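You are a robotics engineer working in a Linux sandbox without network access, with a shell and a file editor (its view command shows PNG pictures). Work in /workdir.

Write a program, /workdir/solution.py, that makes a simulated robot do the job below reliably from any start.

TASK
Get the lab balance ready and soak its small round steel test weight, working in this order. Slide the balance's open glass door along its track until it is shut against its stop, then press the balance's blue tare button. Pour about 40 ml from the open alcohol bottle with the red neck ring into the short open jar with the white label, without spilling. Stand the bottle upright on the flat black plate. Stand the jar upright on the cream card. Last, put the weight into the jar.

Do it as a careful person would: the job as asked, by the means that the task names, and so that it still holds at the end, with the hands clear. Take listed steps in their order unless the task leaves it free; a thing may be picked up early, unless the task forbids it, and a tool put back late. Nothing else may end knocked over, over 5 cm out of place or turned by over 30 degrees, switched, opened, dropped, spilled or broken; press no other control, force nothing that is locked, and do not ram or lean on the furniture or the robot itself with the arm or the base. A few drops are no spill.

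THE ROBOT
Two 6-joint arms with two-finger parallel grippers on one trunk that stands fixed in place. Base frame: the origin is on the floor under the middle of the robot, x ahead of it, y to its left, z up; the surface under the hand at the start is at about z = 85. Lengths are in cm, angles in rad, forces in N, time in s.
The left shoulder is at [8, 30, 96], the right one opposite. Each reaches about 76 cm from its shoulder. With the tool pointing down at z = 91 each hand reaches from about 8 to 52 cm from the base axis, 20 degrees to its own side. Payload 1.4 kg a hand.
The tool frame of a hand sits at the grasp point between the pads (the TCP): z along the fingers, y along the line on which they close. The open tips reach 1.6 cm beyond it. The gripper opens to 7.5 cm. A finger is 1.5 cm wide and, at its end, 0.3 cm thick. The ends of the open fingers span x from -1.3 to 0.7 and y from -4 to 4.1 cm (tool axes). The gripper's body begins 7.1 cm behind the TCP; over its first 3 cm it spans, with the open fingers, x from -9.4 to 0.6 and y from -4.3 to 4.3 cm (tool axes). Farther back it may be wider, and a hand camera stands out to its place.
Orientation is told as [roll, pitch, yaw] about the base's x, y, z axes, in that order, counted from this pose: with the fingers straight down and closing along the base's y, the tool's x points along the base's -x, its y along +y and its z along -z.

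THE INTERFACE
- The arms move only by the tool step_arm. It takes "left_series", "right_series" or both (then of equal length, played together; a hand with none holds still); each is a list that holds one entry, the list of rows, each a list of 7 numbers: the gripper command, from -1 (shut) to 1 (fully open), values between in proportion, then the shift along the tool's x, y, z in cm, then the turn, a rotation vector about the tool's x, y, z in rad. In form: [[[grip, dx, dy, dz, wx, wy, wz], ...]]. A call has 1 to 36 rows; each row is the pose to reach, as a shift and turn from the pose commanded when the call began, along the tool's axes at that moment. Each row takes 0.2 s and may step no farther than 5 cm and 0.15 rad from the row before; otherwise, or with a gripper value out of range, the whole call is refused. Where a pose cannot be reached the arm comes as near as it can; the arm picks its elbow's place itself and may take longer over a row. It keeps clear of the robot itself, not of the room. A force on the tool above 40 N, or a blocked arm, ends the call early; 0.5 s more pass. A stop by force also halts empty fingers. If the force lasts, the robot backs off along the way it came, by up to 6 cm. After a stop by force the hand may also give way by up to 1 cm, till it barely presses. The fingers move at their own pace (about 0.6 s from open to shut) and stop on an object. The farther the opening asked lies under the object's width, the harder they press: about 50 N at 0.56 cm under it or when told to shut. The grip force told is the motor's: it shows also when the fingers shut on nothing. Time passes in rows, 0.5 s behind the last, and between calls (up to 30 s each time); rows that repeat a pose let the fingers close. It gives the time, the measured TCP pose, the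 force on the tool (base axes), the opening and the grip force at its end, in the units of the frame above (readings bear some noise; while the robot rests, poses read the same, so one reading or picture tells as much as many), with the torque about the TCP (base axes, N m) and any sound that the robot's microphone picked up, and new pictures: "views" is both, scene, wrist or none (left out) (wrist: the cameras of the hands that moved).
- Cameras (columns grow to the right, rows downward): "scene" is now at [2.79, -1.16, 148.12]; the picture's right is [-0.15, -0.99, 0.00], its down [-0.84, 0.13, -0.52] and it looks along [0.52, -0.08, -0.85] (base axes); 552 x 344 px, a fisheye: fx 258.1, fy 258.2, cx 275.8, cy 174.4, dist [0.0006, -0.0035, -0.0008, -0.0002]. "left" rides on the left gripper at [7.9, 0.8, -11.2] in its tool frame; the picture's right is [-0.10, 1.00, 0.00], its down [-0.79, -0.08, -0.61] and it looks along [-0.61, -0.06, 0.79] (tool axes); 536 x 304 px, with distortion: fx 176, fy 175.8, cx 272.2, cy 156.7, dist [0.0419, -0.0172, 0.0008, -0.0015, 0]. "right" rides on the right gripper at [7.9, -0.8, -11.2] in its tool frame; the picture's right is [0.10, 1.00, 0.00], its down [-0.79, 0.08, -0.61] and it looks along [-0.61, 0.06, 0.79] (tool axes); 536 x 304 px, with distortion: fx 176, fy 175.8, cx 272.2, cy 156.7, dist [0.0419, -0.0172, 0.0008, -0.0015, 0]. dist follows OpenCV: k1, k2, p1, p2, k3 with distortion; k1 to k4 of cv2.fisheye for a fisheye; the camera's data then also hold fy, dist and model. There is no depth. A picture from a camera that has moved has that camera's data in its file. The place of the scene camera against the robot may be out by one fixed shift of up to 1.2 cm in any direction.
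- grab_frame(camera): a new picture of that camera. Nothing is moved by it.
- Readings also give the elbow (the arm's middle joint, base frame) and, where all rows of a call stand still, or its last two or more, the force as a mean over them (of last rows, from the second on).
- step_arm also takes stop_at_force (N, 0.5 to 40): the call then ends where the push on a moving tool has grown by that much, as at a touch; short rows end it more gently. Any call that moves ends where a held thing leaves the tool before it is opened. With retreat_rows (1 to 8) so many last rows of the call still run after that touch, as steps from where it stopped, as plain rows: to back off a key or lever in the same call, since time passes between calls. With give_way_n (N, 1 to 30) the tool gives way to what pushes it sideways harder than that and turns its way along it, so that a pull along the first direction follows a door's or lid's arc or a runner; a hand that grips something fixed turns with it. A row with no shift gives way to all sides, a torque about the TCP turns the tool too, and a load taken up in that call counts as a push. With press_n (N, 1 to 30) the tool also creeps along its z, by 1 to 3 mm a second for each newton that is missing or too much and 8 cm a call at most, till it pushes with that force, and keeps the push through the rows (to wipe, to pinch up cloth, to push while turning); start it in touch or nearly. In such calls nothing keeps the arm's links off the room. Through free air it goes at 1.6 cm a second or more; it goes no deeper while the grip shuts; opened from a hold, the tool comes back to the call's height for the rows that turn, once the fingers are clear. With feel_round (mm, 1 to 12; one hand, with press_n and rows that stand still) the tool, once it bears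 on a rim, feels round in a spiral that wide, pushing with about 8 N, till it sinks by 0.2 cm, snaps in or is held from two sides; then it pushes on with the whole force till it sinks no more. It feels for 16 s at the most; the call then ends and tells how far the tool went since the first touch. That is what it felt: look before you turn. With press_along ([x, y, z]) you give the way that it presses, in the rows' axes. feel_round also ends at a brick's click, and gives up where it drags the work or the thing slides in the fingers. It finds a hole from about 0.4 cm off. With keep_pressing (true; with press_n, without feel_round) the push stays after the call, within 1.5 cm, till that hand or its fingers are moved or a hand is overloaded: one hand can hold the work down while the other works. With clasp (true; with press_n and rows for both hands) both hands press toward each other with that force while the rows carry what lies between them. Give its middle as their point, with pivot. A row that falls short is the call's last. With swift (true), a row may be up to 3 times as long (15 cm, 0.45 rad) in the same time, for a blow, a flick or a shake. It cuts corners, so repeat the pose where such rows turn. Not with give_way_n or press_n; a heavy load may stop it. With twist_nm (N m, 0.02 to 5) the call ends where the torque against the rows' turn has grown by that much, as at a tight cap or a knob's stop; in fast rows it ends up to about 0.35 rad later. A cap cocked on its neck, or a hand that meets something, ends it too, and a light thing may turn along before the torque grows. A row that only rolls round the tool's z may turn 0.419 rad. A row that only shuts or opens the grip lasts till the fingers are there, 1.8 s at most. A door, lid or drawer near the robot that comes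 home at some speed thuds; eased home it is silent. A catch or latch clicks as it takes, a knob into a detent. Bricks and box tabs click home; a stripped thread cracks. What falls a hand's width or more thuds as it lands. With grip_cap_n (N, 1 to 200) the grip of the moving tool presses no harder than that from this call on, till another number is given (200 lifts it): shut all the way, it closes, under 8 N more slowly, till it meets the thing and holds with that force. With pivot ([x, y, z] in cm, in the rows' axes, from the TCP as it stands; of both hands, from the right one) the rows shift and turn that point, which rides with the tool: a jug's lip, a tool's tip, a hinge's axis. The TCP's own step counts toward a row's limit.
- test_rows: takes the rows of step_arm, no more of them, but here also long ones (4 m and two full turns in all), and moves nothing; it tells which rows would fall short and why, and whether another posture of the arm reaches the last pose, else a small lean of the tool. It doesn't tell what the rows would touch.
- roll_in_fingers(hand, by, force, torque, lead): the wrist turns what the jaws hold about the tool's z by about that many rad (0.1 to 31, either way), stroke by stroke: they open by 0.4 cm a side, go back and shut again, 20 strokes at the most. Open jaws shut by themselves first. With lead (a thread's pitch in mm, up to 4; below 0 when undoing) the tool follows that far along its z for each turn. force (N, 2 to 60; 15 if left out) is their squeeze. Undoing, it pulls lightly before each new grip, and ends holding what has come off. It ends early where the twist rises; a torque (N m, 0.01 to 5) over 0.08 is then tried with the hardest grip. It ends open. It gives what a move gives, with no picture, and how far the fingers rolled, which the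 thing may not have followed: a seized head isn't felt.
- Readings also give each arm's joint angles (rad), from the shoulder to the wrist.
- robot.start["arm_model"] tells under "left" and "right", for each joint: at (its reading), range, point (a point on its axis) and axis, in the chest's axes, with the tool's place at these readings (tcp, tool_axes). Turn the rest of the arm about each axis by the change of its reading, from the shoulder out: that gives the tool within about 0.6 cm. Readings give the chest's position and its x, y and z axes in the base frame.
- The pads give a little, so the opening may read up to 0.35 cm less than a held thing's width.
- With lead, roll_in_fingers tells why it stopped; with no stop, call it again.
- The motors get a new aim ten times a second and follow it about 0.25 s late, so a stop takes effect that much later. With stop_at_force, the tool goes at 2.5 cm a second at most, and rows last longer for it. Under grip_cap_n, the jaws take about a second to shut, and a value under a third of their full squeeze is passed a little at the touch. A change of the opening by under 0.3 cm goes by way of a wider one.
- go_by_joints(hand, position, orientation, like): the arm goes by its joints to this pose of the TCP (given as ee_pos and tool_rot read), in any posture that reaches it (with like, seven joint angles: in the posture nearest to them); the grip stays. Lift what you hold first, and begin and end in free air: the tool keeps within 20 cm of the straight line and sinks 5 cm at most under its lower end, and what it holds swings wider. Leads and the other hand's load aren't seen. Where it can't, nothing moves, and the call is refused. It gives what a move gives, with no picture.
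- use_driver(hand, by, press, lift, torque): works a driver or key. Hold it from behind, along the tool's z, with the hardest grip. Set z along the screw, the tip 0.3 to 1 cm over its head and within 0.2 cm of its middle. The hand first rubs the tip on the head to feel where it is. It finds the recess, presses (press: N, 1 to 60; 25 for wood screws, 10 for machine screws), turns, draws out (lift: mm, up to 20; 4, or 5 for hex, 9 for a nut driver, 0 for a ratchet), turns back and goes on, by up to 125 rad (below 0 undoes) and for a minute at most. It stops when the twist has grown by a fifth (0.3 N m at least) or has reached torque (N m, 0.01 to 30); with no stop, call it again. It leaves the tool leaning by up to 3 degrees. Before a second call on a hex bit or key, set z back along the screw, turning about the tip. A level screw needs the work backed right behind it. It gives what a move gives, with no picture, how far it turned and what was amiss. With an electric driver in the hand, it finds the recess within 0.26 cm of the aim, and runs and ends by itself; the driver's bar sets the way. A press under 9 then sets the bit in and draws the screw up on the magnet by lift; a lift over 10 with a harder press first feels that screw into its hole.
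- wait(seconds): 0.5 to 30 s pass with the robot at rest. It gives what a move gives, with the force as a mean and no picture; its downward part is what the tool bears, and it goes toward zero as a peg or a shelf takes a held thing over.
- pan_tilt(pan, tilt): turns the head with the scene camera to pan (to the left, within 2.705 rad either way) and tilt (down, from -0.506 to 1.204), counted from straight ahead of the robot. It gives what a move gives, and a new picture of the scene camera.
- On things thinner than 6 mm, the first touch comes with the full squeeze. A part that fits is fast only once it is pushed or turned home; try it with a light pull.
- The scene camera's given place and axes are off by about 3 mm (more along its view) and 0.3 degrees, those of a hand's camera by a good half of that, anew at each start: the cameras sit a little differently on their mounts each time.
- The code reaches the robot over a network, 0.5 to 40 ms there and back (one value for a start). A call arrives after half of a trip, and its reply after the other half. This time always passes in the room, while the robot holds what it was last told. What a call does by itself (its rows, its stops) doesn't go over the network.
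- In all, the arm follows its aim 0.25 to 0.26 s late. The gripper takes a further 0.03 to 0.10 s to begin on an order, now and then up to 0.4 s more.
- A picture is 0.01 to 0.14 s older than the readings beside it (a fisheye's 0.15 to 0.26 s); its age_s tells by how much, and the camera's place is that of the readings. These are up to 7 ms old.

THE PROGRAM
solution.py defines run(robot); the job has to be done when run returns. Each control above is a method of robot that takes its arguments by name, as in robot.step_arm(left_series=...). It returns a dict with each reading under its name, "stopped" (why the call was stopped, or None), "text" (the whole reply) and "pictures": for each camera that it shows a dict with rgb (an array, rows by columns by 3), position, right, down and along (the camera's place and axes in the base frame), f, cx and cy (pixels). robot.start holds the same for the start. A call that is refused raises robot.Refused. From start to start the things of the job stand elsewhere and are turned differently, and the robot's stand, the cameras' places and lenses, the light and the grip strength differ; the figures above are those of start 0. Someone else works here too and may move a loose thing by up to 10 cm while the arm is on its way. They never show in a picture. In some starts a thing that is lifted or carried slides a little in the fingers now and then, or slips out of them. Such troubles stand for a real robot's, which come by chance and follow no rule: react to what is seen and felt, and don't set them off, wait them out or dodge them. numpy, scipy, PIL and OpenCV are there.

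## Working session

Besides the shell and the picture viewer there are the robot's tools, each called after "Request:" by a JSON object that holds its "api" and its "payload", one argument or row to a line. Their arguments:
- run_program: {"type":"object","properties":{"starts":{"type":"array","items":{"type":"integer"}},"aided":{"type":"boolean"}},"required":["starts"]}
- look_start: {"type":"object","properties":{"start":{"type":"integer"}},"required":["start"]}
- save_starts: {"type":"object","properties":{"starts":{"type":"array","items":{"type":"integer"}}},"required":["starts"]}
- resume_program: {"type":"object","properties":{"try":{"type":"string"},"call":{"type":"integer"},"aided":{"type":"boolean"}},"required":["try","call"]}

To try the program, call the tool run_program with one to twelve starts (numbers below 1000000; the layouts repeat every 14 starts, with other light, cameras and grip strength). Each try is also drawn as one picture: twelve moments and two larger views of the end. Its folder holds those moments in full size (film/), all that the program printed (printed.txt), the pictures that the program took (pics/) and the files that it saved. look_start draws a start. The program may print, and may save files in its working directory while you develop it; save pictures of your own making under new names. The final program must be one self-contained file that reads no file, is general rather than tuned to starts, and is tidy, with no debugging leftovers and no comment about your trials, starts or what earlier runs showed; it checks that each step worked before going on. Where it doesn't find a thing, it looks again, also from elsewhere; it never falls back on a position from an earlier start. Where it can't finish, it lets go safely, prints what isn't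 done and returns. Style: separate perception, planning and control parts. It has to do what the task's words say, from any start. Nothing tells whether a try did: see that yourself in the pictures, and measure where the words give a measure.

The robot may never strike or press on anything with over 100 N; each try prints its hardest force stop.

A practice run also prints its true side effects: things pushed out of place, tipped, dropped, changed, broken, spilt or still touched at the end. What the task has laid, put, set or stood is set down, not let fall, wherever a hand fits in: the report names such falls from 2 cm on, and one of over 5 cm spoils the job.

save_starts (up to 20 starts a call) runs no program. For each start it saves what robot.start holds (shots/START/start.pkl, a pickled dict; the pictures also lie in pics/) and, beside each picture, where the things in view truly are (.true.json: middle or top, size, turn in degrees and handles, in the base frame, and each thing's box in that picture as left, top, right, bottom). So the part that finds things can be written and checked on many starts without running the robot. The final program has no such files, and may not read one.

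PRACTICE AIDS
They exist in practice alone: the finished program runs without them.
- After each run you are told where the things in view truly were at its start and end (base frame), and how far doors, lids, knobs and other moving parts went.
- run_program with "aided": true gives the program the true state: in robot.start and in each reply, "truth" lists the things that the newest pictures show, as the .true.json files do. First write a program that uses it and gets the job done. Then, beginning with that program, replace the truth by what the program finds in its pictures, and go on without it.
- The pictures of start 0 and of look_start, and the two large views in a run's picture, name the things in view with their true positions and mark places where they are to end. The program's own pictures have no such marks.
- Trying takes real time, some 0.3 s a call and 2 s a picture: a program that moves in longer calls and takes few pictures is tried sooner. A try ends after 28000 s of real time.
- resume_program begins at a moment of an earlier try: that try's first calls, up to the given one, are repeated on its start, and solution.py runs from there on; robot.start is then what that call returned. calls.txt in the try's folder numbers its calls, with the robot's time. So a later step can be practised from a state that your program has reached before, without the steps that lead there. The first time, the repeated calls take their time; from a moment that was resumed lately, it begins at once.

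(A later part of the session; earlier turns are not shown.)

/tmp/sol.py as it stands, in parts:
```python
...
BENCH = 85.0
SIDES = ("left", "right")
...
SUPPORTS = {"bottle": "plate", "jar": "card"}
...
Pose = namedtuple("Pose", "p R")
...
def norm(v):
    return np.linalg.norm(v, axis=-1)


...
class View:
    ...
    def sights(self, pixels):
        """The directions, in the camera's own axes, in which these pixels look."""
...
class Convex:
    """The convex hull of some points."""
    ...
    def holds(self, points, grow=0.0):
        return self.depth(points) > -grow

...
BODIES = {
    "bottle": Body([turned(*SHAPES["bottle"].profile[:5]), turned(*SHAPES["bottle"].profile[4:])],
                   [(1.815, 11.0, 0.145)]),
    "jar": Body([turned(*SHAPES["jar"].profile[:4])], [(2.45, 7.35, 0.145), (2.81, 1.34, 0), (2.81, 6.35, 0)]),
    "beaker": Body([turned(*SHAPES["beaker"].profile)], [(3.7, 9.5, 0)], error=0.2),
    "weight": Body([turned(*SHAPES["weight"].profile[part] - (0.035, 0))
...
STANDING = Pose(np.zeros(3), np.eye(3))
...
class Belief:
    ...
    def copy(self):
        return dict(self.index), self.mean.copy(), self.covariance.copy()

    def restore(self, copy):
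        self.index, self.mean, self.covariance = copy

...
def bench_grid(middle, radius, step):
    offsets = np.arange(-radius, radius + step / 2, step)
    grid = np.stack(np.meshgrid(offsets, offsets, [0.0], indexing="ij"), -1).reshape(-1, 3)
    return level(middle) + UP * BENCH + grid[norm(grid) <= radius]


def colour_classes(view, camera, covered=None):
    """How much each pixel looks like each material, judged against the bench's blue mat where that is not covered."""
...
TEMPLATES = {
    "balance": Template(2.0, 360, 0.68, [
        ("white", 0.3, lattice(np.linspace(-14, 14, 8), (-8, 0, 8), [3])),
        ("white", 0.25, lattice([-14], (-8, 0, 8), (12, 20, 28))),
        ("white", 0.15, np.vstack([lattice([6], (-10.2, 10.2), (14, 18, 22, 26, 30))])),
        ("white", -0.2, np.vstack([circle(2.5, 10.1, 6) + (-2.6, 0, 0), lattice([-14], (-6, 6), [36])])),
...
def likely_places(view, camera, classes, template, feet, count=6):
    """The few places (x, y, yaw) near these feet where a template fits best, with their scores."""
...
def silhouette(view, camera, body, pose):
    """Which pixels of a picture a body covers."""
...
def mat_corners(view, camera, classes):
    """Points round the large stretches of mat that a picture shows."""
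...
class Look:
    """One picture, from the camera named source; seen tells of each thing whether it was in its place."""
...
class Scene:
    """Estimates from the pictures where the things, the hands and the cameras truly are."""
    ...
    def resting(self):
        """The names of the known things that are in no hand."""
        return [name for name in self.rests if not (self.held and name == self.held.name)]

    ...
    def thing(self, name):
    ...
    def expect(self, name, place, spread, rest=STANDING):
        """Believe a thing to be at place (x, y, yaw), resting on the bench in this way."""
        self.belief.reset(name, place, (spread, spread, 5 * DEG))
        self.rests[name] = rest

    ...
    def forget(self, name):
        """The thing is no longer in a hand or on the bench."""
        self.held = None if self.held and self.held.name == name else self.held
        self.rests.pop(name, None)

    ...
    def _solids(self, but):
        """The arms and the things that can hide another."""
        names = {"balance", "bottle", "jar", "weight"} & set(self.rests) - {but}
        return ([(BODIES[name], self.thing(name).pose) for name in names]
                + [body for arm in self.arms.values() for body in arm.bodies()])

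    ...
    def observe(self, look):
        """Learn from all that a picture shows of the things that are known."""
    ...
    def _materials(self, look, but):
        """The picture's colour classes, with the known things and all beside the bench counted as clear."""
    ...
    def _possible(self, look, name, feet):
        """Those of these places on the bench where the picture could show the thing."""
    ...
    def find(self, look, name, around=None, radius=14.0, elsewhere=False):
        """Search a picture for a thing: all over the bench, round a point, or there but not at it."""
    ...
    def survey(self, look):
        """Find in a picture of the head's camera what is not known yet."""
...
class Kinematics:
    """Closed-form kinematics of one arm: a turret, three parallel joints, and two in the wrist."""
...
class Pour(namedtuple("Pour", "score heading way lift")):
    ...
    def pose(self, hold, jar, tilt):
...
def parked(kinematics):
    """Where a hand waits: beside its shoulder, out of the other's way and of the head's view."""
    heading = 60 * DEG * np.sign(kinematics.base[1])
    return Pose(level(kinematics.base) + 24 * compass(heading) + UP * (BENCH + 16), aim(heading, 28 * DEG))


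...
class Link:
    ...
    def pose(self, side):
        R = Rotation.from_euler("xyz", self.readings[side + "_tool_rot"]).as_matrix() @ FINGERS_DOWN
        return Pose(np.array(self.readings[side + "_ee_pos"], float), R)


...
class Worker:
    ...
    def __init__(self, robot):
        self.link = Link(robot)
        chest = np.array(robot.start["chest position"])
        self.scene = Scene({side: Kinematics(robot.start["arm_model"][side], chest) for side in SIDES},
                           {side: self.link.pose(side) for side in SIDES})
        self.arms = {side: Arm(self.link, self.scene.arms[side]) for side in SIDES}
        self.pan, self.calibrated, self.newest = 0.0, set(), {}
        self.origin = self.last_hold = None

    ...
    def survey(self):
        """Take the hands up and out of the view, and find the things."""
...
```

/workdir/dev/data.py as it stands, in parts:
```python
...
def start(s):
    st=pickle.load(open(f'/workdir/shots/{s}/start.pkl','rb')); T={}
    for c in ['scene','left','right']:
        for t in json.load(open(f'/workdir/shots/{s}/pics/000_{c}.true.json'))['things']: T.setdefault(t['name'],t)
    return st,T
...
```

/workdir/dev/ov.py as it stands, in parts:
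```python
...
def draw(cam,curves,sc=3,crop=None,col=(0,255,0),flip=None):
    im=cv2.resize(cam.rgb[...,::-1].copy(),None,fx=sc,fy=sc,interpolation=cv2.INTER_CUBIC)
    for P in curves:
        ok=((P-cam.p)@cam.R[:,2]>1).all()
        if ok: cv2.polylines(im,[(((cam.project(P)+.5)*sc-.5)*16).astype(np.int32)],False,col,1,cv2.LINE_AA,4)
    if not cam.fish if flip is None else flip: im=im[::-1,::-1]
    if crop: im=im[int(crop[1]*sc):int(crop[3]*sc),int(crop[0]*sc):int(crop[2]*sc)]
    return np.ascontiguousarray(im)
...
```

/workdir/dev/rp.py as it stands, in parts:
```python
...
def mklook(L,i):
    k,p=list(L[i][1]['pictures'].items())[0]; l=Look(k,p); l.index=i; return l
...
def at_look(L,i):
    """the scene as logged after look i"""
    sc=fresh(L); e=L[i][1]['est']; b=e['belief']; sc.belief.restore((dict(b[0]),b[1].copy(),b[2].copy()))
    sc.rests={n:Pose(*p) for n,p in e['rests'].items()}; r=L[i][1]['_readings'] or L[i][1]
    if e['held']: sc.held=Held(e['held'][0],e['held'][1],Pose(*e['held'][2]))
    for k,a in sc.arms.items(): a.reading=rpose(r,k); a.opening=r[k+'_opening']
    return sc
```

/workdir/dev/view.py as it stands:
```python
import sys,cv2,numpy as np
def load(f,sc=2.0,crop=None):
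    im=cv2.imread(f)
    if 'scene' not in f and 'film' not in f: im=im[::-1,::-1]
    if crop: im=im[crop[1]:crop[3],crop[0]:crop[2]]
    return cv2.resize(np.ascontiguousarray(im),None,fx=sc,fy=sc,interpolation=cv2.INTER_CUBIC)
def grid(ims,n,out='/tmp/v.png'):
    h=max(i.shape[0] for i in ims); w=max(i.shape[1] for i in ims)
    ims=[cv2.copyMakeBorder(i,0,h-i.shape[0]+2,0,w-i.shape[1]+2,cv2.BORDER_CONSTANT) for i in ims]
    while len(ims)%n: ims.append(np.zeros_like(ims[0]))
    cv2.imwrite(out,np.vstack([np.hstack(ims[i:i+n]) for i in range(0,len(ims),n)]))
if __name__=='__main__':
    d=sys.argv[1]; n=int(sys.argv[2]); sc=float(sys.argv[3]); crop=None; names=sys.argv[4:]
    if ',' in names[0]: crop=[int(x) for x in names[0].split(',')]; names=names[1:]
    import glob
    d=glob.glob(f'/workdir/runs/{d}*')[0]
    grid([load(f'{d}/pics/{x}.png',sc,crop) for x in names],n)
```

```bash
cd /workdir/dev; cat lib.py | head -30; cat > t30.py <<'EOF'
# can the head camera re-find the jar on the card / bottle on the plate?  (end pictures of clean runs)
from lib import *
import pickle,lib
S=pickle.load(open(sorted(glob.glob('/workdir/shots/*/start.pkl'))[0],'rb')); chest=np.array(S['chest position'])
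def look(f):
    p=json.load(open(f[:-3]+'json')); p['rgb']=np.ascontiguousarray(cv2.imread(f)[...,::-1]); return Look('scene',p)
def materials(self, look, but):
    def mask(body, pose):
        return np.float32(cv2.dilate(silhouette(view, camera, body, pose), np.ones((3, 3), np.uint8)))
    camera, view = self.camera(look).pose, look.view
    rays = view.sights(np.moveaxis(np.indices(view.size), 0, -1)).swapaxes(0, 1) @ camera.R.T
    spots = camera.p + rays * ((BENCH - camera.p[2]) / np.minimum(rays[..., 2:], -0.01))
    explained = np.maximum(np.max([mask(*solid) for solid in self._solids(but)], 0), ~self.bench.holds(spots))
    classes, near_weight = colour_classes(view, camera, explained), but in ('jar','bottle') or but == "weight" and look.source in SIDES
    for name, material in (("card", "cream"), ("plate", "dark")):
        if name in self.rests and name != but:
            bare = classes[material] if near_weight else 1
            explained = np.maximum(explained, bare * mask(BODIES[name], self.thing(name).pose))
    for material in ("white", "grey", "steel", "glint"):
        classes[material] *= 1 - 0.5 * explained
    return dict(classes, clear=np.maximum(classes["mat"], 0.8 * explained))
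old=Scene._materials
for d in sorted(glob.glob('/workdir/runs/04[12]_start*')):
    fs=sorted(glob.glob(d+'/pics/*_scene.png')); K={k:Kinematics(S['arm_model'][k],chest) for k in SIDES}
    Scene._materials=old
    sc=Scene(K,{k:parked(K[k]) for k in SIDES}); sc.survey(look(fs[2])); out=d[-3:]
    for n in SUPPORTS: sc.expect(n,(*sc.thing(SUPPORTS[n]).pose.p[:2],0),.6)
    sc.forget('weight'); L=look(fs[-1]); sc.observe(L)
    for m in (old,materials):
        Scene._materials=m
        for n in SUPPORTS:
            at_=sc.thing(n).pose.p; b=sc.belief.copy(); t=TEMPLATES[n]
            c=likely_places(L.view,sc.camera(L).pose,sc._materials(L,n),t,sc._possible(L,n,bench_grid(at_,14,t.step)))
            true=max([s for p,s in c if norm(p[:2]-at_[:2])<1.5],default=0); false=max([s for p,s in c if norm(p[:2]-at_[:2])>=1.5],default=0)
            r=sc.find(L,n,at_); out+=' | %s %s err %.1f true %.2f false %.2f'%(n[:3],'+-'[not r],norm(sc.thing(n).pose.p-at_),true,false); sc.belief.restore(b)
    print(out,flush=True)
EOF
export MALLOC_TRIM_THRESHOLD_=1000000000 MALLOC_MMAP_THRESHOLD_=1000000000; time python3 t30.py
```

```text
import os; os.environ['OMP_NUM_THREADS']=os.environ['OPENBLAS_NUM_THREADS']='1'
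import sys,time,json,pickle,glob,os
_here=os.path.dirname(__file__)
_src=''
for f in sorted(os.listdir('/workdir/src')):
    if f.endswith('.py'): _src+=open('/workdir/src/'+f).read()
open('/tmp/sol%d'%os.getpid(),'w').write(_src); os.rename('/tmp/sol%d'%os.getpid(),'/tmp/sol.py')
sys.path.insert(0,'/tmp')
from sol import *
from L import loadlog,pics,img
from view import grid
NAMES={'bottle':'alcohol bottle','jar':'nozzle tip jar','beaker':'lab beaker','weight':'test weight','plate':'black shim plate','card':'lot card'}
def readings(r): return r['_readings'] or r
def pose_of(r,side):
    r=readings(r); return Pose(np.array(r[side+'_ee_pos'],float),Rotation.from_euler('xyz',r[side+'_tool_rot']).as_matrix()@FINGERS_DOWN)
np.set_printoptions(precision=2,suppress=True,linewidth=200)
cv2.setNumThreads(1)
162 | bot + err 0.1 true 0.89 false 0.56 | jar - err 0.0 true 0.78 false 0.68 | bot + err 0.1 true 1.03 false 0.71 | jar + err 0.1 true 0.98 false 0.82
163 | bot + err 0.0 true 0.85 false 0.53 | jar - err 0.0 true 0.78 false 0.68 | bot + err 0.0 true 0.97 false 0.66 | jar + err 0.2 true 0.96 false 0.80
165 | bot + err 0.1 true 0.84 false 0.55 | jar - err 0.0 true 0.82 false 0.70 | bot + err 0.1 true 0.98 false 0.69 | jar + err 0.4 true 0.95 false 0.82
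166 | bot + err 0.0 true 0.86 false 0.56 | jar - err 0.0 true 0.79 false 0.71 | bot + err 0.0 true 0.97 false 0.70 | jar + err 0.0 true 0.97 false 0.86
167 | bot + err 0.1 true 0.89 false 0.54 | jar - err 0.0 true 0.78 false 0.70 | bot + err 0.1 true 0.99 false 0.67 | jar + err 1.1 true 0.97 false 0.75
168 | bot + err 0.1 true 0.92 false 0.56 | jar - err 0.0 true 0.79 false 0.70 | bot + err 0.0 true 1.02 false 0.71 | jar + err 0.1 true 0.97 false 0.79
169 | bot + err 0.0 true 0.90 false 0.55 | jar - err 0.0 true 0.82 false 0.71 | bot + err 0.0 true 0.98 false 0.71 | jar + err 0.1 true 1.02 false 0.81
170 | bot + err 0.0 true 0.89 false 0.65 | jar - err 0.0 true 0.76 false 0.70 | bot + err 0.0 true 1.00 false 0.70 | jar + err 0.0 true 0.92 false 0.88
171 | bot + err 0.0 true 0.92 false 0.55 | jar - err 0.0 true 0.82 false 0.68 | bot + err 0.0 true 1.03 false 0.69 | jar + err 0.0 true 0.98 false 0.75
172 | bot + err 0.0 true 0.89 false 0.54 | jar - err 0.0 true 0.77 false 0.71 | bot + err 0.0 true 1.01 false 0.69 | jar + err 0.1 true 0.90 false 0.83
173 | bot + err 0.1 true 0.86 false 0.64 | jar - err 0.0 true 0.81 false 0.78 | bot + err 0.1 true 0.99 false 0.71 | jar + err 0.2 true 0.99 false 0.76
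174 | bot + err 0.1 true 0.87 false 0.58 | jar - err 0.0 true 0.80 false 0.76 | bot + err 0.1 true 1.00 false 0.70 | jar + err 0.1 true 1.02 false 0.75
175 | bot + err 0.0 true 0.91 false 0.54 | jar - err 0.0 true 0.83 false 0.78 | bot + err 0.0 true 1.01 false 0.69 | jar + err 0.2 true 0.99 false 0.83
176 | bot + err 0.1 true 0.87 false 0.52 | jar - err 0.0 true 0.77 false 0.70 | bot + err 0.1 true 1.01 false 0.68 | jar + err 0.1 true 0.98 false 0.89
177 | bot + err 0.0 true 0.92 false 0.54 | jar - err 0.0 true 0.79 false 0.69 | bot + err 0.0 true 1.03 false 0.66 | jar + err 0.0 true 0.92 false 0.77
179 | bot + err 0.0 true 0.91 false 0.54 | jar - err 0.0 true 0.79 false 0.72 | bot + err 0.0 true 1.07 false 0.70 | jar + err 0.0 true 0.94 false 0.80
180 | bot + err 0.0 true 0.83 false 0.56 | jar - err 0.0 true 0.79 false 0.72 | bot + err 0.0 true 0.96 false 0.71 | jar + err 0.0 true 0.96 false 0.83
181 | bot + err 0.1 true 0.86 false 0.56 | jar - err 0.0 true 0.80 false 0.71 | bot + err 0.1 true 0.96 false 0.68 | jar + err 0.5 true 0.96 false 0.74
182 | bot + err 0.1 true 0.84 false 0.54 | jar - err 0.0 true 0.78 false 0.69 | bot + err 0.1 true 0.96 false 0.69 | jar + err 0.0 true 0.98 false 0.82
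183 | bot + err 0.0 true 0.87 false 0.53 | jar - err 0.0 true 0.81 false 0.70 | bot + err 0.0 true 0.98 false 0.64 | jar + err 0.1 true 1.01 false 0.83
184 | bot + err 0.0 true 0.92 false 0.65 | jar - err 0.0 true 0.75 false 0.69 | bot + err 0.0 true 1.03 false 0.70 | jar + err 0.1 true 0.93 false 0.84
185 | bot + err 0.1 true 0.93 false 0.55 | jar - err 0.0 true 0.80 false 0.71 | bot + err 0.1 true 1.04 false 0.69 | jar + err 0.6 true 1.00 false 0.82
186 | bot + err 0.0 true 0.81 false 0.54 | jar - err 0.0 true 0.80 false 0.69 | bot + err 0.0 true 0.94 false 0.69 | jar + err 0.0 true 0.99 false 0.88
187 | bot + err 0.0 true 0.85 false 0.64 | jar - err 0.0 true 0.82 false 0.77 | bot + err 0.0 true 0.98 false 0.73 | jar + err 0.1 true 0.97 false 0.77
real	1m39.833s
user	1m38.934s
sys	0m0.437s
```

```bash
cd /workdir; ls -la runs/*/log.pkl | awk '{print $5/1e6, $9}' | tail -80; cat dev/V.py | head -20; cat dev/L.py; sed -n 1,234p src/1f_scene.py
```

```text
26.8535 runs/027_start4/log.pkl
21.6458 runs/028_start100/log.pkl
22.8379 runs/028_start101/log.pkl
20.6958 runs/028_start102/log.pkl
28.3767 runs/028_start103/log.pkl
22.123 runs/028_start104/log.pkl
21.7225 runs/028_start105/log.pkl
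23.2002 runs/028_start106/log.pkl
22.0307 runs/028_start107/log.pkl
23.3675 runs/028_start109/log.pkl
19.3243 runs/028_start111/log.pkl
20.7643 runs/028_start98/log.pkl
21.8033 runs/028_start99/log.pkl
26.8551 runs/029_start2/log.pkl
24.3748 runs/029_start5/log.pkl
25.438 runs/029_start8/log.pkl
39.4015 runs/030_start2/log.pkl
33.6301 runs/030_start3/log.pkl
31.3438 runs/030_start5/log.pkl
36.6885 runs/030_start8/log.pkl
31.2096 runs/031_start110/log.pkl
27.1327 runs/031_start112/log.pkl
29.1147 runs/031_start113/log.pkl
30.5745 runs/031_start114/log.pkl
28.5973 runs/031_start115/log.pkl
26.8864 runs/031_start116/log.pkl
29.5365 runs/031_start117/log.pkl
27.7948 runs/031_start118/log.pkl
37.3695 runs/031_start119/log.pkl
35.6307 runs/031_start120/log.pkl
31.6093 runs/031_start121/log.pkl
23.1191 runs/031_start125/log.pkl
18.4635 runs/033_start123/log.pkl
18.2411 runs/033_start124/log.pkl
17.5327 runs/033_start132/log.pkl
30.2135 runs/035_start109/log.pkl
26.1185 runs/035_start110/log.pkl
23.2833 runs/035_start112/log.pkl
23.9354 runs/035_start113/log.pkl
25.728 runs/035_start114/log.pkl
25.4747 runs/035_start115/log.pkl
29.2451 runs/035_start116/log.pkl
35.1204 runs/035_start117/log.pkl
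28.8516 runs/035_start118/log.pkl
33.0937 runs/035_start119/log.pkl
27.2938 runs/035_start120/log.pkl
23.0671 runs/035_start121/log.pkl
24.4956 runs/037_start154/log.pkl
37.5031 runs/038_start0/log.pkl
31.564 runs/038_start1/log.pkl
35.8666 runs/038_start11/log.pkl
39.9979 runs/038_start13/log.pkl
37.7823 runs/038_start2/log.pkl
38.8615 runs/038_start3/log.pkl
28.7654 runs/038_start4/log.pkl
36.7973 runs/038_start5/log.pkl
29.8304 runs/038_start6/log.pkl
27.5984 runs/038_start7/log.pkl
33.3109 runs/038_start8/log.pkl
27.7504 runs/038_start9/log.pkl
28.5663 runs/039_start0/log.pkl
15.5773 runs/039_start1/log.pkl
28.391 runs/039_start11/log.pkl
15.7078 runs/039_start12/log.pkl
30.8031 runs/039_start2/log.pkl
29.7981 runs/039_start3/log.pkl
30.2913 runs/039_start4/log.pkl
31.8181 runs/039_start5/log.pkl
27.6581 runs/039_start6/log.pkl
27.5173 runs/039_start8/log.pkl
26.5104 runs/039_start9/log.pkl
28.1117 runs/040_start0/log.pkl
33.1491 runs/040_start11/log.pkl
31.8439 runs/040_start12/log.pkl
36.0874 runs/040_start13/log.pkl
36.4612 runs/040_start2/log.pkl
32.336 runs/040_start4/log.pkl
28.7429 runs/040_start5/log.pkl
37.5535 runs/040_start7/log.pkl
31.6089 runs/040_start9/log.pkl
# V.py RUN ncols scale name|- idx...   overlays of the logged estimates (name: crop round that thing)
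from g1 import *
def load(run):
    d=sorted(glob.glob(f'/workdir/runs/{run}*'))[0]; L=pickle.load(open(d+'/log.pkl','rb')); last=None
    for i,(t,r,a) in enumerate(L):
        if 'left_ee_pos' in r: last=r
        r['_readings']=last if last is not r else None
        for p in (r.get('pictures') or {}).values():
            if p.get('rgb') is None: p['rgb']=cv2.imdecode(p['png'],1)
    return L
def draw(L,i,sc,name,w=420,h=460,marks=True):
    t,r,a=L[i]; k,p=list(r['pictures'].items())[0]; v=View(p); im=big(v,sc); e=r.get('est')
    if e:
        cam=Pose(*e['camera'])
        for n,q in e['things'].items():
            if marks: overlay(im,v,cam,BODIES[n],Pose(*q),sc,{True:(0,255,0),False:(0,0,255),None:(0,200,255)}[e['seen'].get(n)])
    if name!='-' and e: im=cut(im,v,v.pixels(within(cam,carried(Pose(*e['things'][name]),BODIES[name].middle))),sc,w,h)
    elif k!='scene': im=np.ascontiguousarray(im[::-1,::-1])
    cv2.putText(im,'%d %s'%(i,t[-40:]),(4,14),0,.45,(0,255,255),1,cv2.LINE_AA); return im
if __name__=='__main__':
import sys,glob,pickle,cv2,numpy as np
from view import grid
def loadlog(n):
    d=glob.glob(f'/workdir/runs/{n}*')[0]
    L=pickle.load(open(d+'/log.pkl','rb'))
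    last=None
    for i,(t,r,a) in enumerate(L):
        if 'left_ee_pos' in r: last=r
        r['_readings']=last if last is not r else None
        for p in (r.get('pictures') or {}).values():
            if p.get('rgb') is None: p['rgb']=cv2.imdecode(p['png'],1)
    return L
def pics(L,tags=None,cams=None):
    for i,(t,r,a) in enumerate(L):
        for k,p in (r.get('pictures') or {}).items():
            if (tags is None or t in tags) and (cams is None or k in cams): yield i,t,k,p,r
def img(p,k,sc=1.0,crop=None,label=None):
    im=p['rgb'][...,::-1]
    if k!='scene': im=im[::-1,::-1]
    if crop: im=im[crop[1]:crop[3],crop[0]:crop[2]]
    im=cv2.resize(np.ascontiguousarray(im),None,fx=sc,fy=sc,interpolation=cv2.INTER_CUBIC)
    if label: cv2.putText(im,label,(4,14),0,.5,(0,255,255),1,cv2.LINE_AA)
    return im
if __name__=='__main__':
    runs=sys.argv[1].split(','); n=int(sys.argv[2]); sc=float(sys.argv[3]); rest=sys.argv[4:]; crop=None; cams=('left','right')
    if rest[0][0].isdigit(): crop=[int(x) for x in rest[0].split(',')]; rest=rest[1:]
    if rest[0]=='scene': cams=('scene',); rest=rest[1:]
    ims=[]
    for run in runs:
        L=loadlog(run); ims+=[img(p,k,sc,crop,f'{run} {i} {t}') for i,t,k,p,r in pics(L,rest,cams)]
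    grid(ims,n)


def spreads(turn, shift):
    return np.r_[np.full(3, turn * DEG), np.full(3, shift)]


def adjusted(belief, frame, name):
    """A frame moved by a small unknown turn and shift along its own axes."""
    change, (p, R) = belief[name], frame.pose
    return Frame(joined(frame.pose, Pose(change[3:], rot(change[:3]))),
                 frame.effects + [(name, np.vstack([turns(p, R.T), slides(R.T)]))])


class TrueArm:
    """Where an arm truly is: its readings, with what the belief holds of their errors."""

    OFFSETS = np.array([0.4, 0.35, 0.15, 2.3, 1.9, 2.4]) * DEG
    SAG = np.array([0, 0.95, 1.4, 1.5, 8.5, 0]) * 1e-2 * DEG
    HAND_MIDDLE = np.array([-3.0, 0.0, -12.0])
    DRIFT = spreads(0.12, 0.12)

    def __init__(self, belief, side, kinematics, reading):
        self.belief, self.side, self.kinematics = belief, side, kinematics
        self.reading, self.opening = reading, OPEN
        belief.reset((side, "base"), 0, spreads(0.55, 1.0))
        belief.reset((side, "offsets"), 0, self.OFFSETS)
        belief.reset((side, "drift"), 0, self.DRIFT)
        belief.reset((side, "mount"), 0, spreads(0.17, 0.17))
        # The readings are calibrated to give the tool's place, though not its turn, in the first posture.
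        tool = self.tool()
        gains = belief.motions(tool.effects, tool.pose.p)[3:]
        belief.learn(gains, np.eye(3) / 0.5 ** 2, (reading.p - tool.pose.p) / 0.5 ** 2, 0)

    def note(self, reading, opening):
        """Take in new readings; the farther the arm has moved, the less is known of their error."""
        keep = np.exp(-norm(self.kinematics.joints(reading) - self.kinematics.joints(self.reading)) / 0.3)
        self.belief.loosen((self.side, "drift"), self.DRIFT * np.sqrt(1 - keep ** 2), keep)
        self.reading, self.opening = reading, opening

    def tool(self, reading=None):
        """The frame of the tool when the readings give this pose."""
        reading, kinematics = reading or self.reading, self.kinematics
        joints = kinematics.joints(reading)
        plain, points, axes = kinematics.forward(joints)
        sag = self.SAG * (np.cross(axes, carried(plain, self.HAND_MIDDLE) - points) @ -UP)
        bent, points, axes = kinematics.forward(joints + sag + self.belief[self.side, "offsets"])
        base = adjusted(self.belief, Frame(Pose(kinematics.base, np.eye(3)), []), (self.side, "base"))
        pose = joined(base.pose, shifted(joined(bent, relative(plain, reading)), -kinematics.base))
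        frame = Frame(pose, base.effects + [((self.side, "offsets"), turns(points, axes))])
        return adjusted(self.belief, frame, (self.side, "drift"))

    def reading_for(self, pose):
        """What the readings give when the tool truly has this pose."""
        reading = pose
        for _ in range(3):
            reading = joined(reading, relative(self.tool(reading).pose, pose))
        return reading

    def camera(self, view):
        tool = self.tool()
        frame = Frame(joined(tool.pose, relative(self.reading, view.pose)), tool.effects)
        return adjusted(self.belief, frame, (self.side, "mount"))

    def bodies(self):
        pose = self.tool().pose
        return [(hand_body(self.opening), pose), (forearm_body(self.kinematics.posture(pose)[1]), STANDING)]


Held = namedtuple("Held", "side name pose")


class Look:
    """One picture, from the camera named source; seen tells of each thing whether it was in its place."""

    def __init__(self, source, picture):
        self.source, self.view = source, View(picture)
        self.edges, self.seen = Edges(self.view), {}


class Scene:
    """Estimates from the pictures where the things, the hands and the cameras truly are."""

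    def __init__(self, kinematics, readings):
        self.belief = Belief()
        self.belief.reset("head", 0, spreads(0.35, 0.6))
        self.arms = {side: TrueArm(self.belief, side, kinematics[side], readings[side]) for side in SIDES}
        self.rests, self.handled = {}, set()
        self.held = self.bench = self.clutter = None

    def resting(self):
        """The names of the known things that are in no hand."""
        return [name for name in self.rests if not (self.held and name == self.held.name)]

    def camera(self, look):
        if look.source in SIDES:
            return self.arms[look.source].camera(look.view)
        return adjusted(self.belief, Frame(look.view.pose, []), "head")

    def _on_plate(self, name):
        """1 for a round thing that rests on the plate, 0 for any other, and between for one that leans on its edge."""
        if name not in SHAPES or name not in self.resting() or "plate" not in self.rests:
            return 0.0
        local, foot = within(self.thing("plate").pose, level(self.belief[name])), SHAPES[name].radius_at(0)
        half = np.array(FLATS["plate"][:2]) / 2
        return np.interp(box_distance(local[:2], -half, half), (-0.4, foot - 0.2, foot + 0.3), (1, 0.5, 0))

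    def thing(self, name):
        if self.held and name == self.held.name:
            tool = adjusted(self.belief, self.arms[self.held.side].tool(), "held")
            return Frame(joined(tool.pose, self.held.pose), tool.effects)
        owner = "balance" if name in ("button", "knob") else name
        x, y, yaw = self.belief[owner]
        pose = Pose(np.array([x, y, BENCH + self._on_plate(name) * FLATS["plate"][2]]), rot(UP * yaw))
        effects = [(owner, np.vstack([slides(np.eye(3)[:2]), turns(pose.p, UP[None])]))]
        if name == "knob":
            pose = shifted(pose, -self.belief["gap"] * pose.R[:, 0])
            effects.append(("gap", slides(-pose.R.T[:1])))
        return Frame(joined(pose, self.rests[owner]), effects)

    def expect(self, name, place, spread, rest=STANDING):
        """Believe a thing to be at place (x, y, yaw), resting on the bench in this way."""
        self.belief.reset(name, place, (spread, spread, 5 * DEG))
        self.rests[name] = rest

    def expect_gap(self, gap, spread):
        """Believe the door to stand open by so much."""
        self.belief.reset("gap", gap, [spread])

    def take(self, side, name):
        """The thing is now between the pads, which have centred it."""
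        thing = relative(self.arms[side].tool().pose, self.thing(name).pose)
        square = swing(thing.R[:, 2], unit(thing.R[:, 2] * (1, 0, 1)))
        self.held = Held(side, name, Pose(square @ thing.p * (1, 0, 1), square @ thing.R))
        self.belief.reset("held", 0, (0.4 * DEG, 0.6 * DEG, 0.4 * DEG, 0.1, 0.05, 0.1))
        self.handled.add(name)

    def release(self, spread):
        """The held thing now rests about below where it was held."""
        name, pose = self.held.name, self.thing(self.held.name).pose
        self.held = None
        if name == "weight" and lies(pose):
            self.expect(name, (*(pose.p + WEIGHT_MIDDLE * pose.R[:, 2])[:2], bearing(pose.R[:, 2])), spread, LYING)
        else:
            self.expect(name, (*pose.p[:2], 0), spread)

    def forget(self, name):
        """The thing is no longer in a hand or on the bench."""
        self.held = None if self.held and self.held.name == name else self.held
        self.rests.pop(name, None)

    def jolt(self, name):
        """A knock may have shifted this thing a little, and its support with it."""
        self.belief.loosen(name, (1.2, 1.2, 0))
        self.belief.loosen(SUPPORTS[name], (0.7, 0.7, 4 * DEG))

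    def _solids(self, but):
        """The arms and the things that can hide another."""
        names = {"balance", "bottle", "jar", "weight"} & set(self.rests) - {but}
        return ([(BODIES[name], self.thing(name).pose) for name in names]
                + [body for arm in self.arms.values() for body in arm.bodies()])

    def _orient(self, look):
        """Learn the camera's turn from upright lines and from those along the bench and the balance."""
        camera, ends = self.camera(look), look.edges.segments()
        far = camera.pose.p + 150 * look.view.sights(ends.mean(1)) @ camera.pose.R.T
        others = [(BODIES[name], self.thing(name).pose) for name in FLATS if name in self.rests]
        for body, pose in self._solids("balance") + others:
            free = ~body.covers(within(pose, camera.pose.p), within(pose, far), 0.5)
            ends, far = ends[free], far[free]
        if len(ends) >= 8:
            gains = np.vstack([self.belief.gains(camera.effects)[:3], self.belief.gains([("room", [[1.0]])]),
                               self.belief.gains([("balance", UP[:, None])])])
            doubt = np.eye(5) * (0.15 * DEG) ** 2
            directions = [self.belief["room"][0], self.belief["balance"][2]]
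            evidence = fit_directions(ends, directions, self.belief.about(gains) + doubt, look.view, camera.pose)
            self.belief.learn(gains, *evidence, doubt)

    def _match(self, look, name, loose=0):
        """Fit a thing near its believed place, loosened by these spreads; also gives a way to learn from it."""
        camera = self.camera(look)
        if name == "fingers":
            arm = self.arms[look.source]
            thing, body = arm.tool(), fingertips_body(arm.opening)
        else:
            thing, body = self.thing(name), BODIES[name]
        solids = self._solids("balance" if name in ("button", "knob") else name)

        def hidden(points):
            if name == "fingers":
                return within(thing.pose, points)[:, 2] < -1.3
            return np.any([solid.covers(within(pose, camera.pose.p), within(pose, points), 0.15)
                           for solid, pose in solids], 0)

        fit = OutlineFit(look.edges, camera.pose, body, thing.pose, hidden)
        gains = self.belief.motions(thing.effects, fit.middle) - self.belief.motions(camera.effects, fit.middle)
        doubt = np.diag(spreads(0.1 + body.error / body.size / DEG, body.error + 0.3 / fit.scale) ** 2)
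        if 0 < self._on_plate(name) < 1:
            doubt += np.diag(np.square([3.5 * DEG, 3.5 * DEG, 0, 0, 0, 0.1]))
        match = fit.match(self.belief.about(gains) + doubt + np.diag(np.zeros(6) + np.square(loose)))
        if name in SHAPES:
            # The edges of glass and of bright steel tell little of a thing's size, and so of its range.
            doubt[3:, 3:] += 0.025 ** 2 * np.outer(fit.middle - camera.pose.p, fit.middle - camera.pose.p)
        return match, lambda: self.belief.learn(gains, match.information, match.pull, doubt)

    def _fits(self, name, match):
        return match.quality > LEAST_QUALITY["lying weight" if name == "weight" and lies(match.pose) else name]

    def _sight(self, look, name):
        """Whether a thing is in its place (None if too little of it would show), learning from it if so."""
        match, learn = self._match(look, name)
        if self._fits(name, match) and match.shown > 0.25:
            learn()
            return True
        return False if match.shown > 0.55 else None

    def _sight_held(self, look):
        """Like _sight, for the held thing, which may have slid in the fingers."""
        name, tool = self.held.name, self.arms[self.held.side].tool().pose
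        before, body = self.thing(name).pose, BODIES[name]
        firm, learn = self._match(look, name)
        downward = np.r_[spreads(4, 0.1)[:5], 0.4 + 0.25 * body.size]
        for slide, margin in ((downward, 0.07), (spreads(7, 0.7), 0.15)):
            loose = self._match(look, name, slide)[0] if firm.quality < 0.92 - margin else firm
            if loose.quality > max(firm.quality + margin, LEAST_QUALITY[name]) and (
                    norm(carried(loose.pose, body.middle) - carried(before, body.middle)) > 0.25
                    or norm(loose.pose.R[:, 2] - before.R[:, 2]) > 0.25 / body.size):
                self.held = self.held._replace(pose=relative(tool, loose.pose))
                self.belief.reset("held", 0, spreads(2, 0.2))
                firm, learn = self._match(look, name)
        if firm.quality <= LEAST_QUALITY[name] and name != "weight" and self._find_in_hand(look):
            firm, learn = self._match(look, name)
        if firm.quality > LEAST_QUALITY[name]:
            learn()
        return firm.quality > LEAST_QUALITY[name]
```

```bash
cd /workdir/dev; cat > t31.py <<'EOF'
# false finds (elsewhere=True) of jar / bottle in logged head pictures, old rule against new
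from rp import *
src=open('t30.py').read(); exec(src[src.index('def materials'):src.index('for d in sorted')])
for run in sys.argv[1:]:
    L=load(run); bench=None; n=0; out=[]
    for i,(t,r,a) in enumerate(L):
        if 'est' not in r or 'scene' not in r['pictures']: continue
        look=mklook(L,i)
        if bench is None:
            cam=Pose(*r['est']['camera']); bench=Convex(mat_corners(look.view,cam,colour_classes(look.view,cam)))
        for name in SUPPORTS:
            for tag,m in (('old',old),('NEW',materials)):
                sc=at_look(L,i); sc.bench=bench; sc.rests={k:(STANDING if k!='weight' else v) for k,v in sc.rests.items()}
                if name not in sc.resting(): continue
                Scene._materials=m; p=sc.thing(name).pose.p; n+=tag=='old'
                if sc.find(look,name,p,25.0,elsewhere=True): out.append('%s %d %s %.1f seen=%s'%(tag,i,name,norm(sc.thing(name).pose.p-p),r['est']['seen'].get(name)))
    print(run,n,out,flush=True)
EOF
export MALLOC_TRIM_THRESHOLD_=1000000000 MALLOC_MMAP_THRESHOLD_=1000000000; R=$(ls -d ../runs/028_* ../runs/031_* ../runs/035_* ../runs/040_* | xargs -n1 basename); time (echo $R | xargs -n 6 -P 2 python3 t31.py)
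```

```text
028_start100 13 ['old 6 bottle 24.1 seen=True', 'NEW 6 bottle 24.1 seen=True', 'NEW 217 jar 3.4 seen=True']
028_start101 18 []
028_start106 25 ['old 6 bottle 24.6 seen=True', 'NEW 6 bottle 24.6 seen=True', 'old 6 jar 1.5 seen=True', 'NEW 6 jar 1.5 seen=True', 'old 58 bottle 21.5 seen=True', 'NEW 58 bottle 21.5 seen=True', 'old 63 bottle 21.8 seen=True', 'NEW 63 bottle 21.8 seen=True', 'old 66 bottle 21.8 seen=True', 'NEW 66 bottle 21.8 seen=True', 'old 69 bottle 21.4 seen=True', 'NEW 69 bottle 21.4 seen=True', 'old 76 bottle 23.3 seen=True', 'NEW 76 bottle 23.3 seen=True', 'old 120 jar 1.2 seen=True', 'NEW 120 jar 1.2 seen=True', 'old 123 jar 1.2 seen=True', 'NEW 123 jar 1.2 seen=True', 'old 126 jar 1.2 seen=True', 'NEW 126 jar 1.2 seen=True', 'old 137 jar 1.2 seen=True', 'NEW 137 jar 1.2 seen=True', 'NEW 204 jar 3.7 seen=True']
028_start102 16 ['old 41 bottle 26.5 seen=True', 'NEW 41 bottle 26.5 seen=True', 'NEW 187 jar 3.6 seen=True']
028_start107 17 ['old 60 jar 2.0 seen=True', 'NEW 60 jar 2.0 seen=True', 'old 140 bottle 24.4 seen=True', 'NEW 140 bottle 24.4 seen=True', 'old 170 bottle 24.4 seen=True', 'NEW 170 bottle 24.4 seen=True', 'old 224 bottle 24.2 seen=True', 'NEW 224 bottle 24.2 seen=True']
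028_start109 19 ['old 56 bottle 24.6 seen=True', 'NEW 56 bottle 24.6 seen=True']
028_start103 24 ['NEW 224 jar 1.0 seen=True', 'NEW 250 jar 1.9 seen=True']
028_start111 13 ['old 41 bottle 24.5 seen=True', 'NEW 41 bottle 24.5 seen=True']
028_start104 16 []
028_start98 17 []
028_start105 15 []
028_start99 15 ['old 64 bottle 22.8 seen=True', 'NEW 64 bottle 22.8 seen=True', 'old 124 jar 1.5 seen=True', 'NEW 124 jar 1.5 seen=True']
031_start110 17 ['old 6 bottle 23.4 seen=True', 'NEW 6 bottle 23.4 seen=True']
031_start117 16 ['NEW 205 jar 1.2 seen=True']
031_start112 16 []
031_start118 16 []
031_start113 17 ['old 6 bottle 22.8 seen=True', 'NEW 6 bottle 22.8 seen=True', 'old 52 bottle 22.6 seen=True', 'NEW 52 bottle 22.6 seen=True', 'old 52 jar 2.3 seen=True', 'NEW 52 jar 2.3 seen=True']
031_start119 17 []
031_start114 15 ['NEW 279 jar 3.4 seen=True']
031_start120 24 ['old 6 jar 0.6 seen=True', 'NEW 6 jar 0.6 seen=True', 'old 59 bottle 23.6 seen=True', 'NEW 59 bottle 23.6 seen=True', 'old 163 jar 4.3 seen=True', 'NEW 163 jar 4.3 seen=True', 'old 187 jar 0.6 seen=True', 'NEW 187 jar 0.6 seen=True']
031_start115 15 ['old 53 jar 7.9 seen=False', 'NEW 53 jar 7.9 seen=False', 'old 118 jar 1.6 seen=True', 'NEW 118 jar 1.6 seen=True', 'old 145 jar 1.6 seen=True', 'NEW 145 jar 1.6 seen=True', 'old 152 jar 1.6 seen=True', 'NEW 152 jar 1.6 seen=True', 'old 157 jar 2.2 seen=True', 'NEW 157 jar 2.2 seen=True', 'old 167 jar 1.5 seen=True', 'NEW 167 jar 1.5 seen=True']
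031_start116 16 ['old 52 bottle 26.4 seen=True', 'NEW 52 bottle 26.4 seen=True']
031_start121 18 ['old 57 bottle 24.7 seen=True', 'NEW 57 bottle 24.7 seen=True', 'old 172 bottle 24.3 seen=True', 'NEW 172 bottle 24.3 seen=True', 'old 236 bottle 24.4 seen=True', 'NEW 236 bottle 24.4 seen=True', 'old 280 bottle 24.3 seen=True', 'NEW 280 bottle 24.3 seen=True']
031_start125 15 []
035_start109 15 ['old 6 bottle 28.0 seen=True', 'NEW 6 bottle 28.0 seen=True', 'old 59 bottle 24.5 seen=True', 'NEW 59 bottle 24.5 seen=True']
035_start110 14 ['old 6 bottle 23.7 seen=True', 'NEW 6 bottle 23.7 seen=True']
035_start116 19 ['old 53 bottle 26.3 seen=True', 'NEW 53 bottle 26.3 seen=True', 'NEW 223 jar 2.9 seen=True']
035_start112 18 ['old 6 jar 0.2 seen=True', 'NEW 6 jar 0.2 seen=True', 'old 56 jar 1.1 seen=True']
035_start117 24 ['old 6 bottle 23.4 seen=True', 'NEW 6 bottle 23.4 seen=True', 'NEW 208 jar 1.5 seen=True', 'NEW 263 jar 20.7 seen=False']
035_start113 14 ['old 6 bottle 24.6 seen=True', 'NEW 6 bottle 24.6 seen=True']
035_start118 19 []
035_start114 15 []
035_start115 18 []
035_start119 21 []
040_start0 18 []
035_start120 17 ['old 6 bottle 23.5 seen=True', 'NEW 6 bottle 23.5 seen=True', 'old 70 bottle 23.5 seen=True', 'NEW 70 bottle 23.5 seen=True']
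040_start11 16 []
035_start121 14 ['old 57 bottle 23.8 seen=True', 'NEW 57 bottle 23.8 seen=True', 'old 133 bottle 24.5 seen=True', 'NEW 133 bottle 24.5 seen=True', 'old 168 bottle 24.5 seen=True', 'NEW 168 bottle 24.5 seen=True']
040_start12 18 ['old 6 bottle 23.3 seen=True', 'NEW 6 bottle 23.3 seen=True', 'old 7 bottle 23.3 seen=True', 'NEW 7 bottle 23.3 seen=True']
040_start5 15 ['old 7 bottle 23.0 seen=True', 'NEW 7 bottle 23.0 seen=True']
040_start13 22 ['old 6 bottle 25.7 seen=True', 'NEW 6 bottle 25.7 seen=True', 'old 16 bottle 24.6 seen=None', 'NEW 16 bottle 24.6 seen=None']
040_start7 19 ['NEW 375 jar 4.5 seen=True']
040_start2 19 ['old 6 bottle 24.1 seen=True', 'NEW 6 bottle 24.1 seen=True', 'old 7 bottle 24.1 seen=True', 'NEW 7 bottle 24.1 seen=True']
040_start9 17 ['old 6 bottle 25.5 seen=True', 'NEW 6 bottle 25.5 seen=True', 'old 6 jar 1.6 seen=True', 'NEW 6 jar 1.6 seen=True', 'old 7 bottle 23.5 seen=True', 'NEW 7 bottle 23.5 seen=True', 'old 42 bottle 25.5 seen=True', 'NEW 42 bottle 25.5 seen=True', 'old 237 bottle 25.7 seen=True', 'NEW 237 bottle 25.7 seen=True']
040_start4 18 ['NEW 331 jar 3.5 seen=True']
real	1m43.883s
user	3m20.085s
sys	0m2.125s
```

```bash
cd /workdir/dev; cat > t32.py <<'EOF'
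# real use of find for things on their supports: old rule against new, by camera and by what was seen
from rp import *
import collections
src=open('t30.py').read(); exec(src[src.index('def materials'):src.index('for d in sorted')])
for run in sys.argv[1:]:
    L=load(run); bench=None; k=0
    for i,(t,r,a) in enumerate(L):
        if 'est' not in r: continue
        head='scene' in r['pictures']; e=r['est']
        if bench is None:
            look=mklook(L,i); cam=Pose(*e['camera']); bench=Convex(mat_corners(look.view,cam,colour_classes(look.view,cam)))
        k+=1
        if not head and k%2: continue
        look=None
        for name,sup in SUPPORTS.items():
            if name not in e['seen'] or (e['held'] and e['held'][1]==name) or norm(e['things'][name][0]-e['things'][sup][0])>3: continue
            seen=e['seen'][name]
            if not head and seen is None: continue
            look=look or mklook(L,i); res=[]
            for m in (old,materials):
                sc=at_look(L,i); sc.bench=bench; sc.rests={k:(STANDING if k!='weight' else v) for k,v in sc.rests.items()}
                Scene._materials=m; p=sc.thing(name).pose.p
                f=sc.find(look,name,p,elsewhere=seen is None); d=norm(sc.thing(name).pose.p-p)
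                res.append('miss' if not f else 'hit' if d<1.5 else 'WRONG')
            print('head' if head else 'hand',name,seen,*res,'@',run,i,flush=True)
EOF
export MALLOC_TRIM_THRESHOLD_=1000000000 MALLOC_MMAP_THRESHOLD_=1000000000; R=$(ls -d ../runs/028_* ../runs/031_* ../runs/035_* ../runs/040_* | xargs -n1 basename); time (echo $R | xargs -n 6 -P 2 python3 t32.py > /tmp/t32.txt); cut -d@ -f1 /tmp/t32.txt | sort | uniq -c
```

```text
    135 hand bottle True WRONG WRONG 
     22 hand bottle True WRONG hit 
      6 hand bottle True WRONG miss 
      1 hand bottle True hit WRONG 
    129 hand bottle True hit hit 
     27 hand bottle True miss WRONG 
     15 hand bottle True miss hit 
    333 hand bottle True miss miss 
      1 hand jar False miss hit 
      1 hand jar False miss miss 
     12 hand jar True WRONG WRONG 
     14 hand jar True WRONG hit 
      4 hand jar True hit WRONG 
    243 hand jar True hit hit 
      2 hand jar True hit miss 
      2 hand jar True miss WRONG 
     22 hand jar True miss hit 
     48 hand jar True miss miss 
      4 head bottle None miss miss 
    171 head bottle True hit hit 
      4 head bottle True miss hit 
     17 head bottle True miss miss 
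      1 head jar False WRONG WRONG 
      1 head jar False miss WRONG 
      1 head jar False miss hit 
     11 head jar None miss miss 
      4 head jar True hit hit 
     66 head jar True miss hit 
     37 head jar True miss miss 
real	4m45.797s
user	8m51.681s
sys	0m2.161s
```

```bash
cd /workdir/dev; grep "head jar False" /tmp/t32.txt; grep "head jar True miss miss" /tmp/t32.txt | awk '{print $7":"$8}' | tr '\n' ' '; cat > t33.py <<'EOF'
from rp import *
src=open('t30.py').read(); exec(src[src.index('def materials'):src.index('for d in sorted')])
ims=[]
for a in sys.argv[1:]:
    run,i=a.split(':'); i=int(i); L=load(run); j=[k for k,(t,r,_) in enumerate(L) if 'est' in r][0]
    look=mklook(L,j); cam=Pose(*L[j][1]['est']['camera']); sc=at_look(L,i); sc.bench=Convex(mat_corners(look.view,cam,colour_classes(look.view,cam)))
    Scene._materials=materials; look=mklook(L,i); p=sc.thing('jar').pose.p; f=sc.find(look,'jar',p)
    print(a,L[i][0],'est',p[:2],'found',f,sc.thing('jar').pose.p[:2],'truth',[t['centre'] for t in L[i][1].get('truth',[]) if t['name']=='nozzle tip jar'])
    ims.append(draw(L,i,4,'jar',260,260,False))
grid(ims,6)
EOF
python3 t33.py $(grep "head jar False" /tmp/t32.txt | awk '{print $7":"$8}') $(grep "head jar True miss miss" /tmp/t32.txt | awk 'NR%4==0{print $7":"$8}')
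```

```text
head jar False WRONG WRONG @ 031_start119 321
head jar False miss hit @ 035_start117 255
head jar False miss WRONG @ 035_start119 249
028_start100:157 028_start106:165 028_start101:187 028_start107:170 028_start102:134 028_start109:159 028_start103:220 028_start98:148 028_start104:154 028_start99:169 031_start112:193 031_start118:205 031_start113:216 031_start114:220 031_start115:204 031_start120:241 031_start120:264 031_start116:190 031_start121:236 035_start109:192 035_start116:197 035_start112:168 035_start113:176 035_start114:178 035_start118:218 035_start115:178 035_start119:189 040_start0:84 035_start120:190 035_start121:168 040_start11:90 040_start5:90 040_start12:279 040_start9:77 040_start13:320 040_start2:87 040_start4:101 031_start119:321 review/confirm est [ 51.12 -14.37] found True [ 53.44 -14.07] truth []
035_start117:255 review/confirm est [55.1   1.94] found True [53.85  2.73] truth [[53.5, 2.8, 89.4]]
035_start119:249 review/confirm est [ 51.46 -14.35] found True [ 53.46 -15.34] truth [[53.2, -15.4, 89.4]]
028_start107:170 soak/holding/confirm est [45.86  9.49] found False [45.86  9.49] truth []
028_start98:148 soak/holding/confirm est [45.59  6.95] found False [45.59  6.95] truth []
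031_start118:205 soak/holding/confirm est [49.46  1.5 ] found False [49.46  1.5 ] truth []
031_start120:241 soak/holding/confirm est [50.42  6.92] found False [50.42  6.92] truth []
035_start109:192 soak/holding/confirm est [52.28  9.45] found False [52.28  9.45] truth [[52.0, 9.5, 89.4]]
035_start114:178 soak/holding/confirm est [50.6  -4.28] found False [50.6  -4.28] truth [[50.3, -4.1, 89.4]]
040_start0:84 holding/confirm est [45.6   6.74] found False [45.6   6.74] truth [[45.3, 7.0, 89.4]]
040_start5:90 holding/confirm est [54.93  1.78] found False [54.93  1.78] truth [[54.9, 2.0, 89.4]]
040_start2:87 holding/confirm est [50.94 -4.32] found False [50.94 -4.32] truth [[50.4, -4.1, 89.4]]
```

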